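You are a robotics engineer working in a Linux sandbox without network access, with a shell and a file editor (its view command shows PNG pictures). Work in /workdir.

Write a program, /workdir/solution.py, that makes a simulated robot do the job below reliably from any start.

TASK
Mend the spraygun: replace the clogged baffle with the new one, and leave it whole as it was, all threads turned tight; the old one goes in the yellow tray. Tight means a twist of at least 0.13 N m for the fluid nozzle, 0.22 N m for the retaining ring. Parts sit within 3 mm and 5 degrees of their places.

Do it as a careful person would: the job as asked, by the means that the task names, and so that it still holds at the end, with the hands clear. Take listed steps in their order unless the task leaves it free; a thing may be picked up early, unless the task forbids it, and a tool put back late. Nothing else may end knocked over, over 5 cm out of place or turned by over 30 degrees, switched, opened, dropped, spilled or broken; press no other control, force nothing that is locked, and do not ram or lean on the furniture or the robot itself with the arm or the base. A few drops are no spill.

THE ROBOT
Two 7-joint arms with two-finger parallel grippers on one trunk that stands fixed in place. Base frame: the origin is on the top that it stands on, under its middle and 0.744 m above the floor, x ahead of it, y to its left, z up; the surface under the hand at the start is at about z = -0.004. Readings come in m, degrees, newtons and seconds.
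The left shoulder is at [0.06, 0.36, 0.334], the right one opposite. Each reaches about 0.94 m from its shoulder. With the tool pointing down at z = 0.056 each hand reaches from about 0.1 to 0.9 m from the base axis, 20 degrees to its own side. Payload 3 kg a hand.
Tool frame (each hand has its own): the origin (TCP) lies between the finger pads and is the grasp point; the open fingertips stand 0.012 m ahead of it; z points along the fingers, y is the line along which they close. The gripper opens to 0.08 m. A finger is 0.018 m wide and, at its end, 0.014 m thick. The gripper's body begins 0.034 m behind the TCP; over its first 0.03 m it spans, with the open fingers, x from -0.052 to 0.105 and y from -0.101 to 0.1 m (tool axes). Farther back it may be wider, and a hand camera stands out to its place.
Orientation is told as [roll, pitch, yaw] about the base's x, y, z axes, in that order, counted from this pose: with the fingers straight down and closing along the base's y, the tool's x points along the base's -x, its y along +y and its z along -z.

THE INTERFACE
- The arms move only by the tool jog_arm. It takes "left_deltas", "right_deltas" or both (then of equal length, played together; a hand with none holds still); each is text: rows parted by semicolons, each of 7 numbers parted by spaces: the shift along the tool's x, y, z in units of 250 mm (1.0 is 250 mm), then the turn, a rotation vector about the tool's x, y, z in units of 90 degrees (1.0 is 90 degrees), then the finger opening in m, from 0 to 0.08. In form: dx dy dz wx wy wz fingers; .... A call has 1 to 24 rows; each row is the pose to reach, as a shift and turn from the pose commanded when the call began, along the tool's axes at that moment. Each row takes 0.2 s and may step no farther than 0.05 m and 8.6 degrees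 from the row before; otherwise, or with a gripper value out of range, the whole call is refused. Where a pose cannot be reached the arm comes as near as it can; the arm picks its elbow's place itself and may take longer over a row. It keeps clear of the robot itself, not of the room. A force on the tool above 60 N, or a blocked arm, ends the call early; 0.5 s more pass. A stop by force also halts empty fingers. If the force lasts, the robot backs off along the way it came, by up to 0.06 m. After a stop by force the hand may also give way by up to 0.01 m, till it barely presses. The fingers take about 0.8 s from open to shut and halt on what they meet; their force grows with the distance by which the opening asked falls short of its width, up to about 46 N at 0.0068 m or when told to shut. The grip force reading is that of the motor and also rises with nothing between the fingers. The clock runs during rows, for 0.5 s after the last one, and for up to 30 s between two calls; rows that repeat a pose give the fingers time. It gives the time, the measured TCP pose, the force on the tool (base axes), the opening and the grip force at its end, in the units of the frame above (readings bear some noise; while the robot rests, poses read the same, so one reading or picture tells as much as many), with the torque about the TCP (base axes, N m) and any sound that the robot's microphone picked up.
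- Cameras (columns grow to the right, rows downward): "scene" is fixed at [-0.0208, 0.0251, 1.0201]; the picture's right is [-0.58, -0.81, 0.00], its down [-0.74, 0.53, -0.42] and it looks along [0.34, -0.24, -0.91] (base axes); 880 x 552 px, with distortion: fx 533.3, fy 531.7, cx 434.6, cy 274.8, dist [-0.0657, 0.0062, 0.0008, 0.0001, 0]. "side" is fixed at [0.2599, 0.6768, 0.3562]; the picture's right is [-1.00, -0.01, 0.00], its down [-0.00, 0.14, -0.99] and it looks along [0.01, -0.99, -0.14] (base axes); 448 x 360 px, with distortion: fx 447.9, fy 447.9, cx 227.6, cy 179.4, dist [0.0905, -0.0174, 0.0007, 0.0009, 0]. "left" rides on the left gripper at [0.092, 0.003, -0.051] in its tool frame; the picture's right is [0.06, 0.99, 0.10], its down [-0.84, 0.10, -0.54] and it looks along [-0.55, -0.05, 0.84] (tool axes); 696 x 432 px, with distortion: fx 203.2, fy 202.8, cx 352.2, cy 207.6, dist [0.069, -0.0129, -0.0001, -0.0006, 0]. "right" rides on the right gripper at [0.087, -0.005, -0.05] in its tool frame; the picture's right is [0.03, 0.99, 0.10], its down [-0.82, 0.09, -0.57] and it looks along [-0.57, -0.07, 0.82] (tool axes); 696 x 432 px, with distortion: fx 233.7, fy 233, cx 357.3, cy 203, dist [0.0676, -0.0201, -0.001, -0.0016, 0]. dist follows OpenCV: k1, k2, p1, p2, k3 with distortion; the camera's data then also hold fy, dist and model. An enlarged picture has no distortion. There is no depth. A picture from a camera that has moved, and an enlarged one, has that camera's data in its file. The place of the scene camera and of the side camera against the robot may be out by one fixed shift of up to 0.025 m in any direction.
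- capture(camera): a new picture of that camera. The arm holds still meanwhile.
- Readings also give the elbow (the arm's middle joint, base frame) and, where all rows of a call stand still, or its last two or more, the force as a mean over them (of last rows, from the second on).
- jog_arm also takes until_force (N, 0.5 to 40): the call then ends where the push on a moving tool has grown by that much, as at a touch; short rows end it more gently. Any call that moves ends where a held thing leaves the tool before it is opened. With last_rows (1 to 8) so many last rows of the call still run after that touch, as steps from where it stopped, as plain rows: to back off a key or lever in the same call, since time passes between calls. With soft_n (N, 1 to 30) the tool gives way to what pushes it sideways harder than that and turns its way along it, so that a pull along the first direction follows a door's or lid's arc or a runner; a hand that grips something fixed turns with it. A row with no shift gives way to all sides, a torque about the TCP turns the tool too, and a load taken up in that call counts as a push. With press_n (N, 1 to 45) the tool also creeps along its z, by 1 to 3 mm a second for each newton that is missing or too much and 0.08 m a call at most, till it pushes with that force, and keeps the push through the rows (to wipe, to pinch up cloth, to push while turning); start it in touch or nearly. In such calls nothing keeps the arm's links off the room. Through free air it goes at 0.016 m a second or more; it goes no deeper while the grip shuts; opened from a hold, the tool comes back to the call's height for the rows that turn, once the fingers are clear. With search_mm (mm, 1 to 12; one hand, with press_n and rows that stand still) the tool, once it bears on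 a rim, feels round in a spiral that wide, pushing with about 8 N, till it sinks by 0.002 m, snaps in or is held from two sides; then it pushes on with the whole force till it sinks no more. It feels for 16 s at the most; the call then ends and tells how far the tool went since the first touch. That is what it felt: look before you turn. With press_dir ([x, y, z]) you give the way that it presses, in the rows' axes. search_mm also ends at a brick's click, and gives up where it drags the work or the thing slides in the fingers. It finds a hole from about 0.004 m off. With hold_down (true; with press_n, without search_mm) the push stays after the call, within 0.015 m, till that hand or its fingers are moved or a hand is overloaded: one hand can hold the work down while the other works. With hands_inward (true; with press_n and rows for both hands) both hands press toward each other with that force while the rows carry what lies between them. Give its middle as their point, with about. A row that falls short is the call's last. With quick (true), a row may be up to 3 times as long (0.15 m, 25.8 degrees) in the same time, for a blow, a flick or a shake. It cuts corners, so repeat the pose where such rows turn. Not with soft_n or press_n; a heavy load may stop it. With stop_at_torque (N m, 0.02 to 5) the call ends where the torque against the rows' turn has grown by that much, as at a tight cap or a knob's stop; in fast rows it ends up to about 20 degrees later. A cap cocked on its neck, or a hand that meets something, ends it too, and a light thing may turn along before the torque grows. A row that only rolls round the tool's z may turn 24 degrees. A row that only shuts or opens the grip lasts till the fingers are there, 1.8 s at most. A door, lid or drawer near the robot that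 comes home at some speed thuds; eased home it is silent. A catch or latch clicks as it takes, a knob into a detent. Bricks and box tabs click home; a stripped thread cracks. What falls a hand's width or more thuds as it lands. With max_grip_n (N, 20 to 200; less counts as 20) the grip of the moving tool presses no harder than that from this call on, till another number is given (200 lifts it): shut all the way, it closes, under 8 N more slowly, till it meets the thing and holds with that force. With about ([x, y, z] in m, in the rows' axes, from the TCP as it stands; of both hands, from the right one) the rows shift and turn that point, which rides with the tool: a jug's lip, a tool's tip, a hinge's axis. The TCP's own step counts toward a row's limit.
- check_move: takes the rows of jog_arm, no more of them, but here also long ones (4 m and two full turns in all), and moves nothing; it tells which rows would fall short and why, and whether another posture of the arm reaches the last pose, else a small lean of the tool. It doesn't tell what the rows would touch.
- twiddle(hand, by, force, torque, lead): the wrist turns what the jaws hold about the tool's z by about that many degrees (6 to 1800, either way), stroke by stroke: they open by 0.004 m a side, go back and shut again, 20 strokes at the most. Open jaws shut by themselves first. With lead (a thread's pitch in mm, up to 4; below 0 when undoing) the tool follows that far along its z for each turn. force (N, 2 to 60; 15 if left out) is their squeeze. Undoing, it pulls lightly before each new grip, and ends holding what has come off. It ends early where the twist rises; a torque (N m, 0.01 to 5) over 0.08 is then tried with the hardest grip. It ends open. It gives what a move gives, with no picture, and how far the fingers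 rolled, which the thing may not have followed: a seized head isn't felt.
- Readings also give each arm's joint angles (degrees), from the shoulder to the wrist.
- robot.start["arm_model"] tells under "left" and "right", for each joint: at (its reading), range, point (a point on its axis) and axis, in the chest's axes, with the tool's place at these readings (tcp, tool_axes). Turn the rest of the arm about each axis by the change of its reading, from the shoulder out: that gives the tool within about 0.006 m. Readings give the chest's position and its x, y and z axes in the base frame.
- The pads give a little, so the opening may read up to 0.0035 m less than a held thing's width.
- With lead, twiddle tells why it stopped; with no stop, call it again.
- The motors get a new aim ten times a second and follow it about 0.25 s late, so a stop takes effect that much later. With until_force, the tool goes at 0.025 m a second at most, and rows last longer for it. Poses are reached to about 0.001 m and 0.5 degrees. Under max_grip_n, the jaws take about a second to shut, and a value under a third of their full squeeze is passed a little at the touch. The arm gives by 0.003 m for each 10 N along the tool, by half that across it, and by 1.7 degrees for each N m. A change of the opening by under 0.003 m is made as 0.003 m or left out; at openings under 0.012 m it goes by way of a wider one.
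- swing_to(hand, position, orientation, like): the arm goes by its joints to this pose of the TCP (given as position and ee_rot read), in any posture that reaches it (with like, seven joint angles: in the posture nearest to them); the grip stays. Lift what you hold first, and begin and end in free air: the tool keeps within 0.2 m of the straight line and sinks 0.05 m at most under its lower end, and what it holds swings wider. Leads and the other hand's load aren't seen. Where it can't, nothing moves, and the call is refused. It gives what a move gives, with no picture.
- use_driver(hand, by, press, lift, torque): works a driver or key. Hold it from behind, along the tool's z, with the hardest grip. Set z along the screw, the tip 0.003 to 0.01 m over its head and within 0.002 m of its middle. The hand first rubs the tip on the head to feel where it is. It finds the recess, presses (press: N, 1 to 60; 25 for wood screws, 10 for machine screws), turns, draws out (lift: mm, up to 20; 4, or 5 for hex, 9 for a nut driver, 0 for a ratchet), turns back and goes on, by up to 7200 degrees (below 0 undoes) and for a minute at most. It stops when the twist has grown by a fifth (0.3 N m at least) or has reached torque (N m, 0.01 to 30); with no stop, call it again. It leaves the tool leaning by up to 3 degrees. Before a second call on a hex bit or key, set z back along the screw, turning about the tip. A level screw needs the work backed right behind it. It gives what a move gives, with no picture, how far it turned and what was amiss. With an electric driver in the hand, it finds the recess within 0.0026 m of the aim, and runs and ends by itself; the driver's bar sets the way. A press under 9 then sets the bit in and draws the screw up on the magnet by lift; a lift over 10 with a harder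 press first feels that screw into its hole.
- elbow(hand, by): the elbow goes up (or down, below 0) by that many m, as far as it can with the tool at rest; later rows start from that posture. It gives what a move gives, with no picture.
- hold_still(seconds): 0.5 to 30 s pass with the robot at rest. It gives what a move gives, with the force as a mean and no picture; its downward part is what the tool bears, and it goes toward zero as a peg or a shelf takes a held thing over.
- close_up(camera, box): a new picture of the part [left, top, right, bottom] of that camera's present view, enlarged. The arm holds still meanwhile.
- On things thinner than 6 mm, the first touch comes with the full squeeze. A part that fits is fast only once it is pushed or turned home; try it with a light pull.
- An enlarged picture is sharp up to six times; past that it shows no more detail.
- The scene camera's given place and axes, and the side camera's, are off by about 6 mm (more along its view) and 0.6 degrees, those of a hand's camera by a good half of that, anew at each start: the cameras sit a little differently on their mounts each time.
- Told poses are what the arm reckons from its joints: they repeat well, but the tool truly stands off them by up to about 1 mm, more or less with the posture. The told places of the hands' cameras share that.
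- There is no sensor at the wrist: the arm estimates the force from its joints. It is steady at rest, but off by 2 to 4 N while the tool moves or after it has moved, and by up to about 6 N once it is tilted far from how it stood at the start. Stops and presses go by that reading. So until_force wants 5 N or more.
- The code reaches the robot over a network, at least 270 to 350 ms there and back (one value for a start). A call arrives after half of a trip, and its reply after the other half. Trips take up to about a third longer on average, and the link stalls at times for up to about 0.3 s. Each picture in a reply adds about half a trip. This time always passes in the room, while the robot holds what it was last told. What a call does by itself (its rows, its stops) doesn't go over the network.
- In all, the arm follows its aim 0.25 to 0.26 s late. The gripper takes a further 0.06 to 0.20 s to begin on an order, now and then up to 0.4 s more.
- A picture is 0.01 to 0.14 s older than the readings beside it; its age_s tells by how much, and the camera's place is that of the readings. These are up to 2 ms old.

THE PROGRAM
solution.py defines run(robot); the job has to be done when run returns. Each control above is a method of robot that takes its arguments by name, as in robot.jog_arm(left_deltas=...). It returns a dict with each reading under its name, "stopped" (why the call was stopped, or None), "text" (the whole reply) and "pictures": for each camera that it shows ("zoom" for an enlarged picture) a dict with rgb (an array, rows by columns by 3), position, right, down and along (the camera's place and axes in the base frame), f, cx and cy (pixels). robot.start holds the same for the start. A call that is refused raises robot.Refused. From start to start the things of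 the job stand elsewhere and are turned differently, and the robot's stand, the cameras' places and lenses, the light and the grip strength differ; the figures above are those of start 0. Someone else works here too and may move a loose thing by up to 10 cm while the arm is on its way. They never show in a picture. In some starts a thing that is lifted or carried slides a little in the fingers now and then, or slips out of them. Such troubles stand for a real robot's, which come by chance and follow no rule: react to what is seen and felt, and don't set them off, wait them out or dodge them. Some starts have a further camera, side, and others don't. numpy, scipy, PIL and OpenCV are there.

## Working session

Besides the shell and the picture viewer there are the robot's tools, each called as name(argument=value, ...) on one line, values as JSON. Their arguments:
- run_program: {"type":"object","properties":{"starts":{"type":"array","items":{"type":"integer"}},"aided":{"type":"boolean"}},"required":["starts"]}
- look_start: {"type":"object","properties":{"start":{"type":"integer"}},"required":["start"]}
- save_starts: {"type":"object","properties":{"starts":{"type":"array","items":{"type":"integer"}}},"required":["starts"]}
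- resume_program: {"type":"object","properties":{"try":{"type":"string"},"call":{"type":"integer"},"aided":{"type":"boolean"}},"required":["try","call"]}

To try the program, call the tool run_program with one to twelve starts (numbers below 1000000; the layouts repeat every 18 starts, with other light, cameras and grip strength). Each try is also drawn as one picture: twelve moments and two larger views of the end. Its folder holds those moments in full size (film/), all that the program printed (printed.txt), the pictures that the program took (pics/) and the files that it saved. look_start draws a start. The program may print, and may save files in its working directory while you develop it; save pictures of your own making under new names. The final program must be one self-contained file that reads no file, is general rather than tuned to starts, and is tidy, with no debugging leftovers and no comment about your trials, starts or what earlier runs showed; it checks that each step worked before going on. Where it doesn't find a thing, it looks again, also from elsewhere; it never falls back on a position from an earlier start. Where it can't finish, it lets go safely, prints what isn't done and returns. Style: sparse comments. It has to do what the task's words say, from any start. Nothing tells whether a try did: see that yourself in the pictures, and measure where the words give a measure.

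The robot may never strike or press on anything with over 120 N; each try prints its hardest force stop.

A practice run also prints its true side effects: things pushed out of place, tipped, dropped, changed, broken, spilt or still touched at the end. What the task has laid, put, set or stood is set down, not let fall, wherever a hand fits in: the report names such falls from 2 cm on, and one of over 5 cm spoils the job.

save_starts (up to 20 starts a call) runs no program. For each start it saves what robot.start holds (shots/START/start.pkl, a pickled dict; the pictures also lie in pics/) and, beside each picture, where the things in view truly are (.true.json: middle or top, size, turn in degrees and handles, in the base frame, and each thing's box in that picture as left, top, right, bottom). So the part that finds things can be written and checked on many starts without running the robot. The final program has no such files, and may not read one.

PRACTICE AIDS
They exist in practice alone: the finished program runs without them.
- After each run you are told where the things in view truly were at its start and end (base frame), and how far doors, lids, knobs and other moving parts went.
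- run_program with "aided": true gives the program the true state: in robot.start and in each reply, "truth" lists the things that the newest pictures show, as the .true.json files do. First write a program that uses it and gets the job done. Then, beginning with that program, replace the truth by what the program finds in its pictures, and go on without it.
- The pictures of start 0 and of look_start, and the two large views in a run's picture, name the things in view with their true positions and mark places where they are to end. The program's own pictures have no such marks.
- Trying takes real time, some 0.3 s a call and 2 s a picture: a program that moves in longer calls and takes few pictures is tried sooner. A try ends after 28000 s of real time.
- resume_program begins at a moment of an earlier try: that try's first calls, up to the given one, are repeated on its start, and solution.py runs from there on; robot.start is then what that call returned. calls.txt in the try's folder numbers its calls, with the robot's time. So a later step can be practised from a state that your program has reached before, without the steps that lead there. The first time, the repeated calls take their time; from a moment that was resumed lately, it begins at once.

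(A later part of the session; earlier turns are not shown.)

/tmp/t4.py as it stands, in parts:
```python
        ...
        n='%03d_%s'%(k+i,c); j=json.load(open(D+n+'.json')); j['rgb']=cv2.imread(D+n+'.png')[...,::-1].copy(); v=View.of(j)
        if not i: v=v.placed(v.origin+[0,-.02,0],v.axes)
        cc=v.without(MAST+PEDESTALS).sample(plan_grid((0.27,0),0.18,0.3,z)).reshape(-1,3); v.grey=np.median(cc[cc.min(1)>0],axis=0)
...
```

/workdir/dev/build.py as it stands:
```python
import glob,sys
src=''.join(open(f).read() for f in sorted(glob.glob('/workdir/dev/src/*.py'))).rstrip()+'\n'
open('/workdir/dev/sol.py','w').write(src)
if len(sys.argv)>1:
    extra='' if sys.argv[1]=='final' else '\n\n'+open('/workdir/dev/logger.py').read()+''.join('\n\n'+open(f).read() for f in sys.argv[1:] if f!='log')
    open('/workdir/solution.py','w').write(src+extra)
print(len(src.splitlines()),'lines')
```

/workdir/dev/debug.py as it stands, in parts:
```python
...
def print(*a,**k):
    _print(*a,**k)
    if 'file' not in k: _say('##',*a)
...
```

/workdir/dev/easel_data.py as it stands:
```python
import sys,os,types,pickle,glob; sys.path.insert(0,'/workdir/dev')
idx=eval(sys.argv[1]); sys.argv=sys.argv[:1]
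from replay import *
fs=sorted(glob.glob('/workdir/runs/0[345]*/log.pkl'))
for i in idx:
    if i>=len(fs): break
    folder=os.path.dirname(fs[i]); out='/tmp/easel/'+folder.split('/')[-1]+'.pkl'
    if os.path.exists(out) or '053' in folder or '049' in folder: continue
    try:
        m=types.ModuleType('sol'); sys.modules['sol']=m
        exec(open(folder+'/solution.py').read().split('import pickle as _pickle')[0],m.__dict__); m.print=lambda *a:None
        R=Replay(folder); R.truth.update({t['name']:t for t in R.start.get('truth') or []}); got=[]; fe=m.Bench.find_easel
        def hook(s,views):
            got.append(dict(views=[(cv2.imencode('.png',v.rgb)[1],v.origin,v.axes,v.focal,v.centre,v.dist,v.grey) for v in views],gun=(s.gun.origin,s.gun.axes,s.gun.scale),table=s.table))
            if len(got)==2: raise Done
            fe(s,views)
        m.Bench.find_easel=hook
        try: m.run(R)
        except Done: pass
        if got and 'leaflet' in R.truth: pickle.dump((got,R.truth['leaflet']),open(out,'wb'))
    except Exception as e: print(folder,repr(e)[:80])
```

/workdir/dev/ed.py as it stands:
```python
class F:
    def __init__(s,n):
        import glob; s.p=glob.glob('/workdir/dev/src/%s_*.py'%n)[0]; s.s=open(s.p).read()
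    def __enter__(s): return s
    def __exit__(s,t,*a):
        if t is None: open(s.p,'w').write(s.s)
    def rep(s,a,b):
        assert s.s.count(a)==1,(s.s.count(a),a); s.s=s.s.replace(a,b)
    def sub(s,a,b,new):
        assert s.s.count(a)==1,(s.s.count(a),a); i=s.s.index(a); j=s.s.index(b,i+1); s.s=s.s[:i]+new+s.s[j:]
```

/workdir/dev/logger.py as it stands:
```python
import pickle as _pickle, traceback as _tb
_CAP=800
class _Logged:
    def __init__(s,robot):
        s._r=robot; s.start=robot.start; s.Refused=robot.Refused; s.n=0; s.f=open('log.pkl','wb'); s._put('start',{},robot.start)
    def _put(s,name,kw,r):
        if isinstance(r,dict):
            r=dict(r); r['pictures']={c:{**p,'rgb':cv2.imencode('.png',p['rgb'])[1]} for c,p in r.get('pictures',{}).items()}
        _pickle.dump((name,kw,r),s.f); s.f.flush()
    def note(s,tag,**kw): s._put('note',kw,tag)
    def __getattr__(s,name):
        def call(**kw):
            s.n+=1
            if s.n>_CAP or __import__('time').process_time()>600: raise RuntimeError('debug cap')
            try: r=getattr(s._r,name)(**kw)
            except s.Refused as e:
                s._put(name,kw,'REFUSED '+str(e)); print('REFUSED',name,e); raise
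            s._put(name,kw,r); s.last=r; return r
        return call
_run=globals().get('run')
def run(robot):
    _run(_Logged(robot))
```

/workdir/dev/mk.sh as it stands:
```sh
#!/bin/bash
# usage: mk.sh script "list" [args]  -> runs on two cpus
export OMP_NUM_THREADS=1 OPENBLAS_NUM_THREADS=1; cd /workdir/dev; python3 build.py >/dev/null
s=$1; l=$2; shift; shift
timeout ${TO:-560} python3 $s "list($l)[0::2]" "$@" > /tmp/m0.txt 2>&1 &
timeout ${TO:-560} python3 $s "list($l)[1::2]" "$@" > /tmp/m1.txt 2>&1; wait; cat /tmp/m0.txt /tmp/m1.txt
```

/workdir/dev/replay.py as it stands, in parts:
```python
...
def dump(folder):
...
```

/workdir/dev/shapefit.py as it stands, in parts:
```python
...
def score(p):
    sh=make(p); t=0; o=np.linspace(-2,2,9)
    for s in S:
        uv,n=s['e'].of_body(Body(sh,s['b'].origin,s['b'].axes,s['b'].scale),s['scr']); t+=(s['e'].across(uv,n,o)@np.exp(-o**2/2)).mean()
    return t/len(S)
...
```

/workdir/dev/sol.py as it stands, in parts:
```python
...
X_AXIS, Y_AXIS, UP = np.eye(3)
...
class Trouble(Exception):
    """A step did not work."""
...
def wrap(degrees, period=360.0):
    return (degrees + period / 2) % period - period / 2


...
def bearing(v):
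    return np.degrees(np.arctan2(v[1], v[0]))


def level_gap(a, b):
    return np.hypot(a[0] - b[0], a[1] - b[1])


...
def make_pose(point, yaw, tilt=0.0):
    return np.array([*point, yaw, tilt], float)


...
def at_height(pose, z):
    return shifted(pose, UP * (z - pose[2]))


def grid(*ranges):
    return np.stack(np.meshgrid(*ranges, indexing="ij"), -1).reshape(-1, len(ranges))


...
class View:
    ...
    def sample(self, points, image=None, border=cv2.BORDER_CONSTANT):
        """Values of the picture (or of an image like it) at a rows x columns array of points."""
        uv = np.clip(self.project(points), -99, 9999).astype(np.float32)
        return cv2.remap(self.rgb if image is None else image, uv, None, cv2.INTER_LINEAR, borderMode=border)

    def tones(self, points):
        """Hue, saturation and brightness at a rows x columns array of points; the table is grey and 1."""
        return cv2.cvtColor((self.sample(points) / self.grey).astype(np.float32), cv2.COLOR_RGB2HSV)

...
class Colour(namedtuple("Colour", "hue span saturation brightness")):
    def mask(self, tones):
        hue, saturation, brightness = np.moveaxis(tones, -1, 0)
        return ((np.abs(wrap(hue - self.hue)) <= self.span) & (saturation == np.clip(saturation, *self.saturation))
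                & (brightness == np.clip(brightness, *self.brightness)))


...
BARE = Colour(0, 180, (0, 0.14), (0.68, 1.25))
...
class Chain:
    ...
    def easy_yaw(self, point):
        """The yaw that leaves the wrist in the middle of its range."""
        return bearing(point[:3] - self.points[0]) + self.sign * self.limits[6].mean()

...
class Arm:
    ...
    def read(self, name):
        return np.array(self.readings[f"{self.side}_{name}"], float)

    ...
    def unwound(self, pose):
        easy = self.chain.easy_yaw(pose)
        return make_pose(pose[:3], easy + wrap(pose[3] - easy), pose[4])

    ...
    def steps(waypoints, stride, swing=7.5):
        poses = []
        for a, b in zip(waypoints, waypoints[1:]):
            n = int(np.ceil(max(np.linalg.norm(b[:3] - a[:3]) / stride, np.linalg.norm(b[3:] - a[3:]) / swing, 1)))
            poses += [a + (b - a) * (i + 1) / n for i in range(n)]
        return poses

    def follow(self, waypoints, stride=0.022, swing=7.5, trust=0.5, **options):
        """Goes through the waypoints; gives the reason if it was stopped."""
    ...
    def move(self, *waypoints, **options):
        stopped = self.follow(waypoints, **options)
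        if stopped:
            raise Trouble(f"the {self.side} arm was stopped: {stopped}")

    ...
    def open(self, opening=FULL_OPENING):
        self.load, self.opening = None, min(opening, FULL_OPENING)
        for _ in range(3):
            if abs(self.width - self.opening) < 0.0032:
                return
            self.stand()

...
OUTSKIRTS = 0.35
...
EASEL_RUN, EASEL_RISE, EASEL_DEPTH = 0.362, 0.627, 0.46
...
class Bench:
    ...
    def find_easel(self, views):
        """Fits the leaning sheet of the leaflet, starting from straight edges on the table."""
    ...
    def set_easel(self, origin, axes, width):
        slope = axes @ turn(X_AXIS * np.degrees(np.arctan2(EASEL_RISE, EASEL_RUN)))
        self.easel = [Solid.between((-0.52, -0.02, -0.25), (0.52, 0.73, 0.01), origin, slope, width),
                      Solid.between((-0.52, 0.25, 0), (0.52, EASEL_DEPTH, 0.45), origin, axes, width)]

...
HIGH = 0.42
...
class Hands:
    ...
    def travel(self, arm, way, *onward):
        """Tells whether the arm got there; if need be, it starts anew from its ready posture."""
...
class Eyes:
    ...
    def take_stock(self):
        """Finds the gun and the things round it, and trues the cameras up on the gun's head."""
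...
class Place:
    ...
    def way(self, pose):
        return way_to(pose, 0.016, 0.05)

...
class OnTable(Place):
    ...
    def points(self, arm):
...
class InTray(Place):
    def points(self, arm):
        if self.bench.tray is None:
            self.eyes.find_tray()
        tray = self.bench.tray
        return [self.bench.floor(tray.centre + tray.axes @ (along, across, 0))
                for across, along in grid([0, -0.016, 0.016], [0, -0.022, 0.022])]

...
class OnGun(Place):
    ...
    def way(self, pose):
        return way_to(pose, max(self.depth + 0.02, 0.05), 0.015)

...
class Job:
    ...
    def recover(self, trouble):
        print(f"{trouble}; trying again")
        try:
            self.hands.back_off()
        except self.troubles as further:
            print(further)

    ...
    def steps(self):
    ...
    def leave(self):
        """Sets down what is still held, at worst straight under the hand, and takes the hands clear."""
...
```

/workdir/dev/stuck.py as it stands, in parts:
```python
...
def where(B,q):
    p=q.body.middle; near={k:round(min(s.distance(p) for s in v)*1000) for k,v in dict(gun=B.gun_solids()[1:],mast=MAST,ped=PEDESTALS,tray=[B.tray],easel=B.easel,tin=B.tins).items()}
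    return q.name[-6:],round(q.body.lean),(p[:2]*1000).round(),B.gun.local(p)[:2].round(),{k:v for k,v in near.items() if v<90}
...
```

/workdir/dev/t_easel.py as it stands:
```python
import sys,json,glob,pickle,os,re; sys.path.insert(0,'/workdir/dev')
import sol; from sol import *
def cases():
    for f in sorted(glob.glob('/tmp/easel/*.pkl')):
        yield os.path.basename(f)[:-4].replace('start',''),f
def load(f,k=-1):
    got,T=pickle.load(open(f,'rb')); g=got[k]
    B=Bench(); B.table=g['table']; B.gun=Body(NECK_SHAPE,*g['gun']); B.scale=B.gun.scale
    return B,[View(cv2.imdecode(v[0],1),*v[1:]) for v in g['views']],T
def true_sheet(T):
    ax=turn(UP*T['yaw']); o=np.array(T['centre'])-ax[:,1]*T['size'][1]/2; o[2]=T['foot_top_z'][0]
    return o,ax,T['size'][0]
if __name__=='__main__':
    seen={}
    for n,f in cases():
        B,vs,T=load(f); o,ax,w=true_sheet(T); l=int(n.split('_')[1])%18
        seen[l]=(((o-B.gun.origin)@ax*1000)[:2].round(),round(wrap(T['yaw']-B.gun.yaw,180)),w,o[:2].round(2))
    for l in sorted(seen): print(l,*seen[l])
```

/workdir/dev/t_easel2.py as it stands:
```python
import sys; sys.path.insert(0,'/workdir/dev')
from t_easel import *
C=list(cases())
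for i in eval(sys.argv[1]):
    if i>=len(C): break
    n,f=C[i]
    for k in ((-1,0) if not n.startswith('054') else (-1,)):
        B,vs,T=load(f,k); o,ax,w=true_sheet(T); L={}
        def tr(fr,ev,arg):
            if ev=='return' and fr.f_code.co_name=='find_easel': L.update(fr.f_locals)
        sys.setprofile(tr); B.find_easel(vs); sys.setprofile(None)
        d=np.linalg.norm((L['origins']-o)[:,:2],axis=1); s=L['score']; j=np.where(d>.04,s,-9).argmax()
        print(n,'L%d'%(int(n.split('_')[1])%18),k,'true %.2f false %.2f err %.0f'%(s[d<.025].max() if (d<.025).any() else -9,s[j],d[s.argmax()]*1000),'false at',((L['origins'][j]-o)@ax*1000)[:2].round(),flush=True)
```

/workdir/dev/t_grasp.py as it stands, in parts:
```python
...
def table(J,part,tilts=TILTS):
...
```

```bash
cd /workdir/dev; python3 - <<'E'
from ed import F
with F('e') as f:
    f.rep('''EASEL_RUN, EASEL_RISE, EASEL_DEPTH = 0.362, 0.627, 0.46
''','''EASEL_RUN, EASEL_RISE, EASEL_DEPTH = 0.362, 0.627, 0.46
EASEL_DRAWINGS = [(-0.42, 0.71), (-0.35, 0.63), (-0.36, 0.23), (-0.14, 0.31), (-0.04, 0.16), (0.27, 0.25), (0.36, 0.25)]
''')
    f.rep('''"""Fits the leaning sheet of the leaflet, starting from straight edges on the table."""''',
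          '''"""Fits the leaflet's leaning sheet by its rim and its large drawings, from straight edges near the gun."""''')
    f.rep('''        face = grid(np.linspace(-0.47, 0.47, 9), np.linspace(0.05, 0.95, 6)) @ sheet
''','''        face = grid(np.linspace(-0.47, 0.47, 17), np.linspace(0.08, 0.92, 11)) @ sheet
        ink = np.exp(-(np.linalg.norm(face[:, None] - EASEL_DRAWINGS @ sheet, axis=-1).min(1) / 0.07) ** 2)
''')
    f.rep('''                if 0.08 < level_gap(a, b) < 0.5 and abs(wrap(bearing(along) - self.gun.yaw, 180)) < 40:
''','''                if (0.08 < level_gap(a, b) < 0.5 and abs(wrap(bearing(along) - self.gun.yaw, 180)) < 40
                        and np.cross(along, a - self.gun.origin)[2] < OUTSKIRTS):
''')
    f.rep('''            tones = open_view.tones(origins[:, None] + faces)
''','''            greys = view.sample(origins[:, None] + faces, cv2.GaussianBlur(view.rgb, (0, 0), 2)).mean(-1)
            shown = open_view.sample(origins[:, None] + faces).max(-1) > 0
''')
    f.rep('''            score += 0.2 * (tones[..., 2] > 1.25).mean(1) - 0.3 * BARE.mask(tones).mean(1)
''','''            score += correlation(-np.log(greys + 15), ink, shown) * shown.mean(1)
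''')
    f.rep('''def peaks(plan,''','''def correlation(a, b, weights):
    """Row by row; rows with hardly any contrast give little."""
    weights = weights / (weights.sum(1, keepdims=True) + 1e-9)
    a, b = (values - (values * weights).sum(1, keepdims=True) for values in (a, b))
    return (a * b * weights).sum(1) / np.sqrt(((a * a * weights).sum(1) + 0.01) * ((b * b * weights).sum(1) + 0.01))


def peaks(plan,''')
E
sed -i 's/v.origin+\[0,-.02,0\]/v.origin+[0,0,0]/' /tmp/t4.py; python3 build.py; python3 /tmp/t4.py >/dev/null; sed -i 's/d>.04/d>.06/' t_easel2.py; ./mk.sh t_easel2.py "range(80)" > /tmp/o.txt; wc -l /tmp/o.txt; awk '{print $5-$7, $0}' /tmp/o.txt | sort -g | head -12;  echo; awk '{print $9, $0}' /tmp/o.txt | sort -gr | head -12
```

```text
2402 lines
132 /tmp/o.txt
-0.11 054_226 L10 -1 true 0.59 false 0.70 err 258 false at [-102. -237.]
0.15 035_118 L10 0 true 0.92 false 0.77 err 14 false at [  89. -554.]
0.24 030_6 L6 -1 true 1.26 false 1.02 err 11 false at [ -53. -567.]
0.27 031_10 L10 0 true 1.00 false 0.73 err 22 false at [-178. -197.]
0.33 031_10 L10 -1 true 1.19 false 0.86 err 12 false at [-124. -391.]
0.41 035_118 L10 -1 true 1.11 false 0.70 err 5 false at [-190. -298.]
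0.42 030_6 L6 0 true 1.23 false 0.81 err 5 false at [-263. -525.]
0.46 040_168 L6 0 true 1.39 false 0.93 err 10 false at [-369. -497.]
0.52 040_168 L6 -1 true 1.39 false 0.87 err 3 false at [-300. -204.]
0.79 054_230 L14 -1 true 1.72 false 0.93 err 12 false at [152.  -1.]
0.81 054_229 L13 -1 true 1.51 false 0.70 err 13 false at [140.  40.]
0.81 054_232 L16 -1 true 1.86 false 1.05 err 18 false at [51. 36.]

258 054_226 L10 -1 true 0.59 false 0.70 err 258 false at [-102. -237.]
22 031_10 L10 0 true 1.00 false 0.73 err 22 false at [-178. -197.]
20 042_175 L13 0 true 2.47 false 1.38 err 20 false at [-114.   -2.]
18 054_232 L16 -1 true 1.86 false 1.05 err 18 false at [51. 36.]
17 039_158 L14 0 true 2.54 false 1.23 err 17 false at [137.   0.]
16 054_228 L12 -1 true 2.13 false 1.31 err 16 false at [63. -9.]
15 042_184 L4 0 true 2.55 false 1.17 err 15 false at [63.  2.]
14 038_130 L4 0 true 2.75 false 1.28 err 14 false at [60.  4.]
14 037_130 L4 0 true 2.71 false 1.21 err 14 false at [64.  0.]
14 035_118 L10 0 true 0.92 false 0.77 err 14 false at [  89. -554.]
13 054_229 L13 -1 true 1.51 false 0.70 err 13 false at [140.  40.]
13 030_13 L13 0 true 2.38 false 1.49 err 13 false at [-101.  -12.]
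```

```bash
cd /workdir/dev; cat > /tmp/t7.py <<'E'
import sys; sys.path.insert(0,'/workdir/dev')
from t_easel import *
C=list(cases()); out=[]
for i in eval(sys.argv[1]):
    if i>=len(C): break
    n,f=C[i]
    for k in ((-1,0) if not n.startswith('054') else (-1,)):
        B,vs,T=load(f,k); o,ax,w=true_sheet(T); L={}; cs=[]
        def tr(fr,ev,arg):
            if ev=='return' and fr.f_code.co_name=='find_easel': L.update(fr.f_locals)
            if ev=='return' and fr.f_code.co_name=='correlation': cs.append((arg,(fr.f_locals['weights']>0).mean(1)))
        sys.setprofile(tr); B.find_easel(vs); sys.setprofile(None)
        d=np.linalg.norm((L['origins']-o)[:,:2],axis=1); cs=np.array(cs)
        out.append((n,k,d.astype('f4'),(L['score']-(cs[:,0]*cs[:,1]).sum(0)).astype('f4'),cs.astype('f4')))
pickle.dump(out,open('/tmp/ec%d.pkl'%eval(sys.argv[1])[0],'wb'))
E
./mk.sh /tmp/t7.py "range(80)"; cat > /tmp/t8.py <<'E'
import pickle,numpy as np
D=pickle.load(open('/tmp/ec0.pkl','rb'))+pickle.load(open('/tmp/ec1.pkl','rb'))
for a,p,q in ((1,1,1),(2,2,1),(2,2,.5),(4,2,.5),(4,3,.5),(4,3,1),(8,3,1),(8,3,.5)):
    R=[]
    for n,k,d,e,cs in D:
        s=e+a*(np.maximum(cs[:,0],0)**p*cs[:,1]**q).sum(0); t=s[d<.03].max(); R.append((round(t/s[d>.06].max(),2),n,round(t,2),d[s.argmax()]*1000))
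    R.sort(); print(a,p,q,[(float(r[0]),r[1],float(r[2])) for r in R[:4]],np.percentile([r[3] for r in R],[50,90,98]).round())
E
python3 /tmp/t8.py | sed -E 's/([0-9]\.[0-9]{2})[0-9]+/\1/g'
```

```text
1 1 1 [(0.83, '054_226', 0.58), (1.15, '035_118', 0.92), (1.24, '030_6', 1.25), (1.37, '031_10', 1.0)] [ 4. 12. 18.]
2 2 1 [(1.30, '054_226', 0.63), (1.37, '035_118', 0.86), (1.57, '030_6', 1.35), (1.76, '031_10', 1.0)] [ 4. 11. 16.]
2 2 0.5 [(1.22, '054_226', 0.74), (1.65, '035_118', 1.22), (1.87, '031_10', 1.37), (1.91, '043_174', 2.49)] [ 4. 11. 17.]
4 2 0.5 [(1.12, '054_226', 1.28), (2.07, '035_118', 2.01), (2.10, '031_10', 2.33), (2.10, '054_229', 2.24)] [ 5. 12. 19.]
4 3 0.5 [(1.15, '054_226', 0.82), (1.73, '035_118', 1.37), (1.92, '030_6', 1.63), (1.94, '031_10', 1.62)] [ 5. 13. 19.]
4 3 1 [(1.38, '035_118', 0.82), (1.69, '054_226', 0.72), (1.87, '030_6', 1.50), (1.92, '043_174', 2.40)] [ 5. 12. 21.]
8 3 1 [(1.75, '054_226', 1.25), (1.88, '035_118', 1.24), (2.23, '031_10', 1.62), (2.40, '035_118', 2.33)] [ 5. 11. 21.]
8 3 0.5 [(1.03, '054_226', 1.47), (1.70, '031_10', 2.83), (1.75, '035_118', 2.36), (1.78, '030_6', 2.79)] [ 5. 13. 22.]
```

```bash
cd /workdir/dev; python3 - <<'E'
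from ed import F
with F('e') as f:
    f.rep("score += correlation(-np.log(greys + 15), ink, shown) * shown.mean(1)","score += 7 * correlation(-np.log(greys + 15), ink, shown) ** 3 * shown.mean(1)")
    f.rep("if score.max() > 0.3:","if score.max() > 0.5:")
with F('f') as f:
    f.rep('''        self.failures = []
''','''        self.failures, self.bumped = [], False
''')
    f.rep('''        Routes that go up, across and down are tried first; then the least bad one is varied.
''','''        Routes that go up, across and down are tried first (after a bump, the high ones); then the least bad is varied.
''')
    f.rep('''        plain = [np.array([at_height(pose, z) for pose in (start, (start + goal) / 2, goal)] + [goal])
                 for z in [low] + [z for z in (0.13, 0.24, 0.3, 0.37) if z > low + 0.02]]
''','''        heights = [low] + [z for z in (0.13, 0.24, 0.3, 0.37) if z > low + 0.02]
        plain = [np.array([at_height(pose, z) for pose in (start, (start + goal) / 2, goal)] + [goal])
                 for z in sorted(heights, reverse=self.bumped)]
''')
    f.rep('''                    return arm.move(*route)
        return failing
''','''                    return self.drive(arm, route, way[-1])
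        return failing

    def drive(self, arm, route, goal):
        """On its way to a fallen part, and after any bump, the hand goes slowly and halts at a touch."""
        wary = self.bumped or not arm.load and any(part.fallen for part in self.bench.parts) and goal[2] < HIGH
        poses = [arm.pose] + arm.steps([arm.pose, *route], 0.015)
        stopped = arm.follow(route, **({"until_force": 20} if wary else {}))
        if not stopped:
            return
        self.failures += [(arm, goal)] * 3
        if "out of reach" not in stopped:
            self.bumped = True
            reached = np.linalg.norm((poses - arm.pose) * [1, 1, 1, 0.002, 0.002], axis=1).argmin()
            arm.follow(poses[reached::-1][:3], 0.008)
        raise Trouble(f"the {arm.side} arm was stopped: {stopped}")
''')
E
python3 build.py; grep -h "was stopped" ../runs/0[3-5]*/printed.txt | sed -E 's/[0-9]+/N/g' | cut -c1-150 | sort | uniq -c | sort -rn | head; grep -n "fallen" src/*.py
```

```text
2417 lines
      9 the left arm was stopped: stopped in row N (left hand): the force on the tool passed its limit at N N (the readings are from after the stop); the comm
      8 the right arm was stopped: stopped in row N (right hand): the force on the tool passed its limit at N N (the readings are from after the stop); the co
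      3 the right arm was stopped: the pose is out of reach; trying again
      2 the left arm was stopped: the pose is out of reach; trying again
src/b_shapes.py:206:        self.fallen = self.lost = False
src/d_arm.py:317:            part.body, part.fallen, part.lost = self.carried(part.hold), True, True
src/f_hands.py:158:        """On its way to a fallen part, and after any bump, the hand goes slowly and halts at a touch."""
src/f_hands.py:159:        wary = self.bumped or not arm.load and any(part.fallen for part in self.bench.parts) and goal[2] < HIGH
src/g_job.py:153:        if part is self.bench.cap and part.fallen:
src/g_job.py:614:        arm.load, part.hold, part.body, part.fallen = part, hold, None, False
src/g_job.py:715:        One that has merely fallen there is set down properly.
src/g_job.py:722:                    if any(place.holds(part.body) for place in places) and not (part.fallen and attempts_left > 4):
```

```bash
cd /workdir/dev; python3 - <<'E'
from ed import F
with F('f') as f:
    f.rep('''        self.failures += [(arm, goal)] * 3
        if "out of reach" not in stopped:
            self.bumped = True
            reached = np.linalg.norm((poses - arm.pose) * [1, 1, 1, 0.002, 0.002], axis=1).argmin()
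            arm.follow(poses[reached::-1][:3], 0.008)
''','''        bumped = "out of reach" not in stopped
        self.failures += [(arm, goal)] * (1 + bumped)
        if bumped:
            self.bumped = True
            reached = np.linalg.norm((poses - arm.pose) * [1, 1, 1, 0.002, 0.002], axis=1).argmin()
            arm.follow(poses[reached::-1][:3], 0.008)
''')
E
cat > t_bump.py <<'E'
def _run(robot):
    J=Job(robot); b,h=J.bench,J.hands; J.eyes.take_stock(); arm=h.arms[0]; b.cap.fallen=True
    p=next(OnTable(J.eyes,b.cap).points(arm)); table=b.table; b.table-=0.05
    for k in range(2):
        way=[arm.unwound(make_pose(p-UP*0.004,arm.chain.easy_yaw(p)))]
        try: print('travel',h.travel(arm,way))
        except Trouble as t: print(t,arm.point*1000,arm.read('force'),h.bumped,robot.last['time_s']); J.recover(t)
    b.table=table; J.leave()
E
python3 build.py /workdir/dev/debug.py /workdir/dev/t_bump.py
```

```text
2418 lines
```

run_program(starts=[232,226,96], aided=true)

```text
start 232: the program ran to its end; ended at 220 s after 77 calls; force stops 0; side effects: none; picture: runs/055_start232/film.png
truly, at the start (base frame, m): baffle middle [0.178, -0.064, 0.0], turned -133.0 degrees; air cap middle [0.283, -0.008, 0.166], turned -93.0 degrees; retaining ring middle [0.283, -0.008, 0.144], turned -93.0 degrees; yellow tray top [0.22, -0.302, -0.001], turned -125.0 degrees; leaflet middle [0.505, -0.289, 0.117], turned -90.0 degrees
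truly, at the end (base frame, m): baffle middle [0.178, -0.064, 0.0], turned -133.0 degrees; air cap middle [0.283, -0.008, 0.166], turned -93.0 degrees; retaining ring middle [0.283, -0.008, 0.144], turned -93.0 degrees; yellow tray top [0.22, -0.302, -0.001], turned -125.0 degrees
the left arm was stopped: stopped in row 9 (left hand): the force on the tool changed by as much as was asked; the commanded pose now lies on the row's line, as far along as the tool got [430.3  42.   33.7] [-1.8 -0.3 -2.2] True 164.1
the left arm was stopped: stopped in row 9 (left hand): the force on the tool changed by as much as was asked; the commanded pose now lies on the row's line, as far along as the tool got; trying again
the left arm was stopped: stopped in row 9 (left hand): the force on the tool changed by as much as was asked; the commanded pose now lies on the row's line, as far along as the tool got [430.   43.8  34.6] [ 0.1 -2.5 -1.3] True 197.1
the left arm was stopped: stopped in row 9 (left hand): the force on the tool changed by as much as was asked; the commanded pose now lies on the row's line, as far along as the tool got; trying again

start 226: the program ran to its end; ended at 194 s after 63 calls; force stops 0; side effects: none; picture: runs/055_start226/film.png
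truly, at the start (base frame, m): baffle middle [0.179, -0.077, -0.002], turned -51.0 degrees; air cap middle [0.078, -0.092, 0.16], turned 85.0 degrees; retaining ring middle [0.078, -0.092, 0.138], turned 85.0 degrees; yellow tray top [0.184, 0.132, -0.004], turned -58.0 degrees
truly, at the end (base frame, m): baffle middle [0.179, -0.077, -0.002], turned -51.0 degrees; air cap middle [0.078, -0.092, 0.16], turned 85.0 degrees; retaining ring middle [0.078, -0.092, 0.138], turned 85.0 degrees; yellow tray top [0.184, 0.132, -0.004], turned -58.0 degrees
the left arm was stopped: stopped in row 14 (left hand): the force on the tool changed by as much as was asked; the commanded pose now lies on the row's line, as far along as the tool got [ 226.3 -149.7   31.2] [-0.7 -1.1 -1.9] True 127.4
the left arm was stopped: stopped in row 14 (left hand): the force on the tool changed by as much as was asked; the commanded pose now lies on the row's line, as far along as the tool got; trying again
the left arm was stopped: stopped in row 9 (left hand): the force on the tool changed by as much as was asked; the commanded pose now lies on the row's line, as far along as the tool got [ 225.1 -150.1   31.3] [-0.1 -0.1 -1.2] True 160.7
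the left arm was stopped: stopped in row 9 (left hand): the force on the tool changed by as much as was asked; the commanded pose now lies on the row's line, as far along as the tool got; trying again

start 96: the program ran to its end; ended at 219 s after 77 calls; force stops 1, the hardest at 60 N; side effects: none; picture: runs/055_start96/film.png
truly, at the start (base frame, m): baffle middle [0.217, -0.03, -0.003], turned 50.0 degrees; air cap middle [0.161, -0.031, 0.17], turned 130.0 degrees; retaining ring middle [0.161, -0.031, 0.147], turned 130.0 degrees; yellow tray top [0.156, 0.221, -0.004], turned -50.0 degrees
truly, at the end (base frame, m): baffle middle [0.217, -0.03, -0.003], turned 50.0 degrees; air cap middle [0.161, -0.031, 0.17], turned 130.0 degrees; fluid nozzle middle [0.161, -0.031, 0.161], turned -117.0 degrees; retaining ring middle [0.161, -0.031, 0.147], turned 130.0 degrees; yellow tray top [0.156, 0.221, -0.004], turned -50.0 degrees
the left arm was stopped: stopped in row 2 (left hand): the force on the tool changed by as much as was asked; the commanded pose now lies on the row's line, as far along as the tool got [308.9  21.2  31.3] [-0.8  0.  -3.8] True 161.7
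the left arm was stopped: stopped in row 2 (left hand): the force on the tool changed by as much as was asked; the commanded pose now lies on the row's line, as far along as the tool got; trying again
the left arm was stopped: stopped in row 9 (left hand): the force on the tool passed its limit at 60 N (the readings are from after the stop); the commanded pose is now the measured one [309.   21.5  31.5] [-0.7 -1.2 -3.3] True 194.6
the left arm was stopped: stopped in row 9 (left hand): the force on the tool passed its limit at 60 N (the readings are from after the stop); the commanded pose is now the measured one; trying again
```

```bash
cd /workdir/dev; sed -i 's/{"until_force": 20}/{"until_force": 15}/' src/f_hands.py; python3 /tmp/t2.py | grep 055_; N=$(ls ../runs/0[345]*/log.pkl | wc -l); python3 easel_data.py "range($N-3,$N)"; ls /tmp/easel | grep 055; cat > /tmp/t9.py <<'E'
import sys,glob,types; sys.path.insert(0,'/workdir/dev')
m=types.ModuleType('sol'); sys.modules['sol']=m
exec(''.join(open(f).read() for f in sorted(glob.glob('/workdir/dev/src_v11/*.py'))),m.__dict__)
from t_easel import *
for k in (0,-1):
    B,vs,T=load('/tmp/easel/055_start232.pkl',k); B.find_easel(vs); print('old detector',k,[e.centre.round(2) for e in B.easel[:1]],T['centre'])
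E
python3 /tmp/t9.py; grep -h take_stock ../runs/055*/debug.txt ../runs/035_start118/debug.txt ../runs/040_start168/debug.txt | grep -o "easel.*"
```

```text
6 055_96 along 1 across 60 dyaw 1.0 [392. 180. 248.] w 392
10 055_226 along 3 across 56 dyaw 1.0 [431. 198. 272.] w 452
16 055_232 along -1 across 41 dyaw 0.0 [388. 178. 245.] w 380
055_start226.pkl
055_start232.pkl
055_start96.pkl
old detector 0 [array([0.98, 0.16, 0.1 ])] [0.505, -0.289, 0.117]
old detector -1 [array([1.  , 0.14, 0.11])] [0.505, -0.289, 0.117]
easel [(array([-250.8,  151.7,   92.9]), 93)] t 27.2
easel [(array([ 545.9, -287.5,   81.4]), -90)] t 40.4
easel [(array([-249.7, -103. ,   79.3]), 143)] t 38.9
easel [(array([-258.3,  155.2,   90.5]), 94)] t 27.5
easel [(array([-250.2,  -88.8,   79.7]), 139)] t 37.5
```

```bash
cd /workdir/dev; python3 - <<'E'
s=open('/tmp/t7.py').read()
s=s.replace("(L['score']-(cs[:,0]*cs[:,1]).sum(0))","(L['score']-7*(cs[:,0]**3*cs[:,1]).sum(0))")
s=s.replace("cs=np.array(cs)\n","""cs=np.array(cs)
        K=np.array([(-.5,0,0),(.5,0,0),(-.5,EASEL_RUN,EASEL_RISE),(.5,EASEL_RUN,EASEL_RISE)])
        d=np.linalg.norm(L['origins'][:,None]+np.einsum('nij,mj->nmi',L['axes'],K)*L['widths'][:,None,None]-(o+K@ax.T*w),axis=-1).max(1)
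""")
open('/tmp/t7.py','w').write(s)
E
./mk.sh /tmp/t7.py "range(80)"; cat > /tmp/t8.py <<'E'
import pickle,numpy as np
D=pickle.load(open('/tmp/ec0.pkl','rb'))+pickle.load(open('/tmp/ec1.pkl','rb'))
D=[x for x in D if x[1]==-1 and not x[0].startswith('054')]
print('best',np.percentile([x[2].min()*1000 for x in D],[50,90,97,100]).round())
for th,a in ((1,7),(0,2),(0,3),(.7,0),(.7,1),(.7,2),(.7,3),(.85,0),(.85,1),(.85,2)):
    R=[]
    for n,k,d,e,cs in D:
        c=(cs[:,0]**3*cs[:,1]).sum(0); s=e+7*c; j=np.where(s>=th*s.max(),e+a*c,-9).argmax(); R.append(d[j]*1000)
    print(th,a,np.percentile(R,[50,90,97,100]).round(),D[np.argmax(R)][0])
E
python3 /tmp/t8.py
```

```text
best [ 5.  7.  8. 10.]
1 7 [ 9. 15. 18. 25.] 042_174
0 2 [ 6. 13. 15. 18.] 055_226
0 3 [ 6. 12. 14. 18.] 055_226
0.7 0 [ 8. 14. 15. 21.] 035_118
0.7 1 [ 6. 14. 15. 18.] 055_226
0.7 2 [ 6. 13. 15. 18.] 055_226
0.7 3 [ 6. 12. 14. 18.] 055_226
0.85 0 [ 8. 14. 15. 16.] 031_10
0.85 1 [ 6. 14. 15. 18.] 055_226
0.85 2 [ 6. 13. 15. 18.] 055_226
```

```bash
cd /workdir/dev; python3 - <<'E'
from ed import F
with F('e') as f:
    f.rep('''        score = 0
        for view in views:
            edges, open_view''','''        rim_fit = ink_fit = 0
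        for view in views:
            edges, open_view''')
    f.rep("score += 7 * widths * (codes","rim_fit += 7 * widths * (codes")
    f.rep('''            score += 7 * correlation(-np.log(greys + 15), ink, shown) ** 3 * shown.mean(1)
        if score.max() > 0.5:
            self.set_easel(*sheets[score.argmax()])
''','''            ink_fit += correlation(-np.log(greys + 15), ink, shown) ** 3 * shown.mean(1)
        score = rim_fit + 8 * ink_fit
        if score.max() > 0.5:
            self.set_easel(*sheets[np.argmax((rim_fit + 3 * ink_fit) * (score > 0.7 * score.max()))])
''')
E
cat > t_easel2.py <<'E'
import sys; sys.path.insert(0,'/workdir/dev')
from t_easel import *
C=list(cases())
for i in eval(sys.argv[1]):
    if i>=len(C): break
    n,f=C[i]
    for k in ((-1,0) if not n.startswith('054') else (-1,)):
        B,vs,T=load(f,k); B.find_easel(vs); c=B.easel[0].centre; B.set_easel(*true_sheet(T))
        print(round(np.linalg.norm(c-B.easel[0].centre)*1000),n,k,flush=True)
E
TO=280 ./mk.sh t_easel2.py "range(80)" > /tmp/o.txt; wc -l /tmp/o.txt; sort -gr /tmp/o.txt | head -5
```

```text
138 /tmp/o.txt
37 055_226 0
35 031_10 0
30 035_118 0
19 054_228 -1
18 039_158 0
```

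```bash
cd /workdir/dev; ./mk.sh mock.py "range(18)" | grep -v LIMIT | cut -c1-28 | tr '\n' ';'; python3 build.py /workdir/dev/debug.py /workdir/dev/drop.py; df -h /workdir | tail -1
```

```text
0 OK calls 248 40 fails 0 cp;2 OK calls 247 40 fails 0 cp;4 OK calls 255 42 fails 0 cp;6 OK calls 293 49 fails 0 cp;8 OK calls 254 42 fails 0 cp;10 OK calls 285 46 fails 0 c;12 OK calls 275 45 fails 0 c;14 OK calls 258 42 fails 0 c;16 OK calls 249 40 fails 0 c;1 OK calls 267 43 fails 0 cp;3 OK calls 247 40 fails 0 cp;5 OK calls 305 54 fails 0 cp;7 OK calls 252 40 fails 0 cp;9 OK calls 260 43 fails 0 cp;11 OK calls 270 45 fails 0 c;13 OK calls 268 43 fails 0 c;15 OK calls 265 43 fails 0 c;17 OK calls 256 44 fails 0 c;2419 lines
/dev/vda        252G  8.6G   73G  11% /
```

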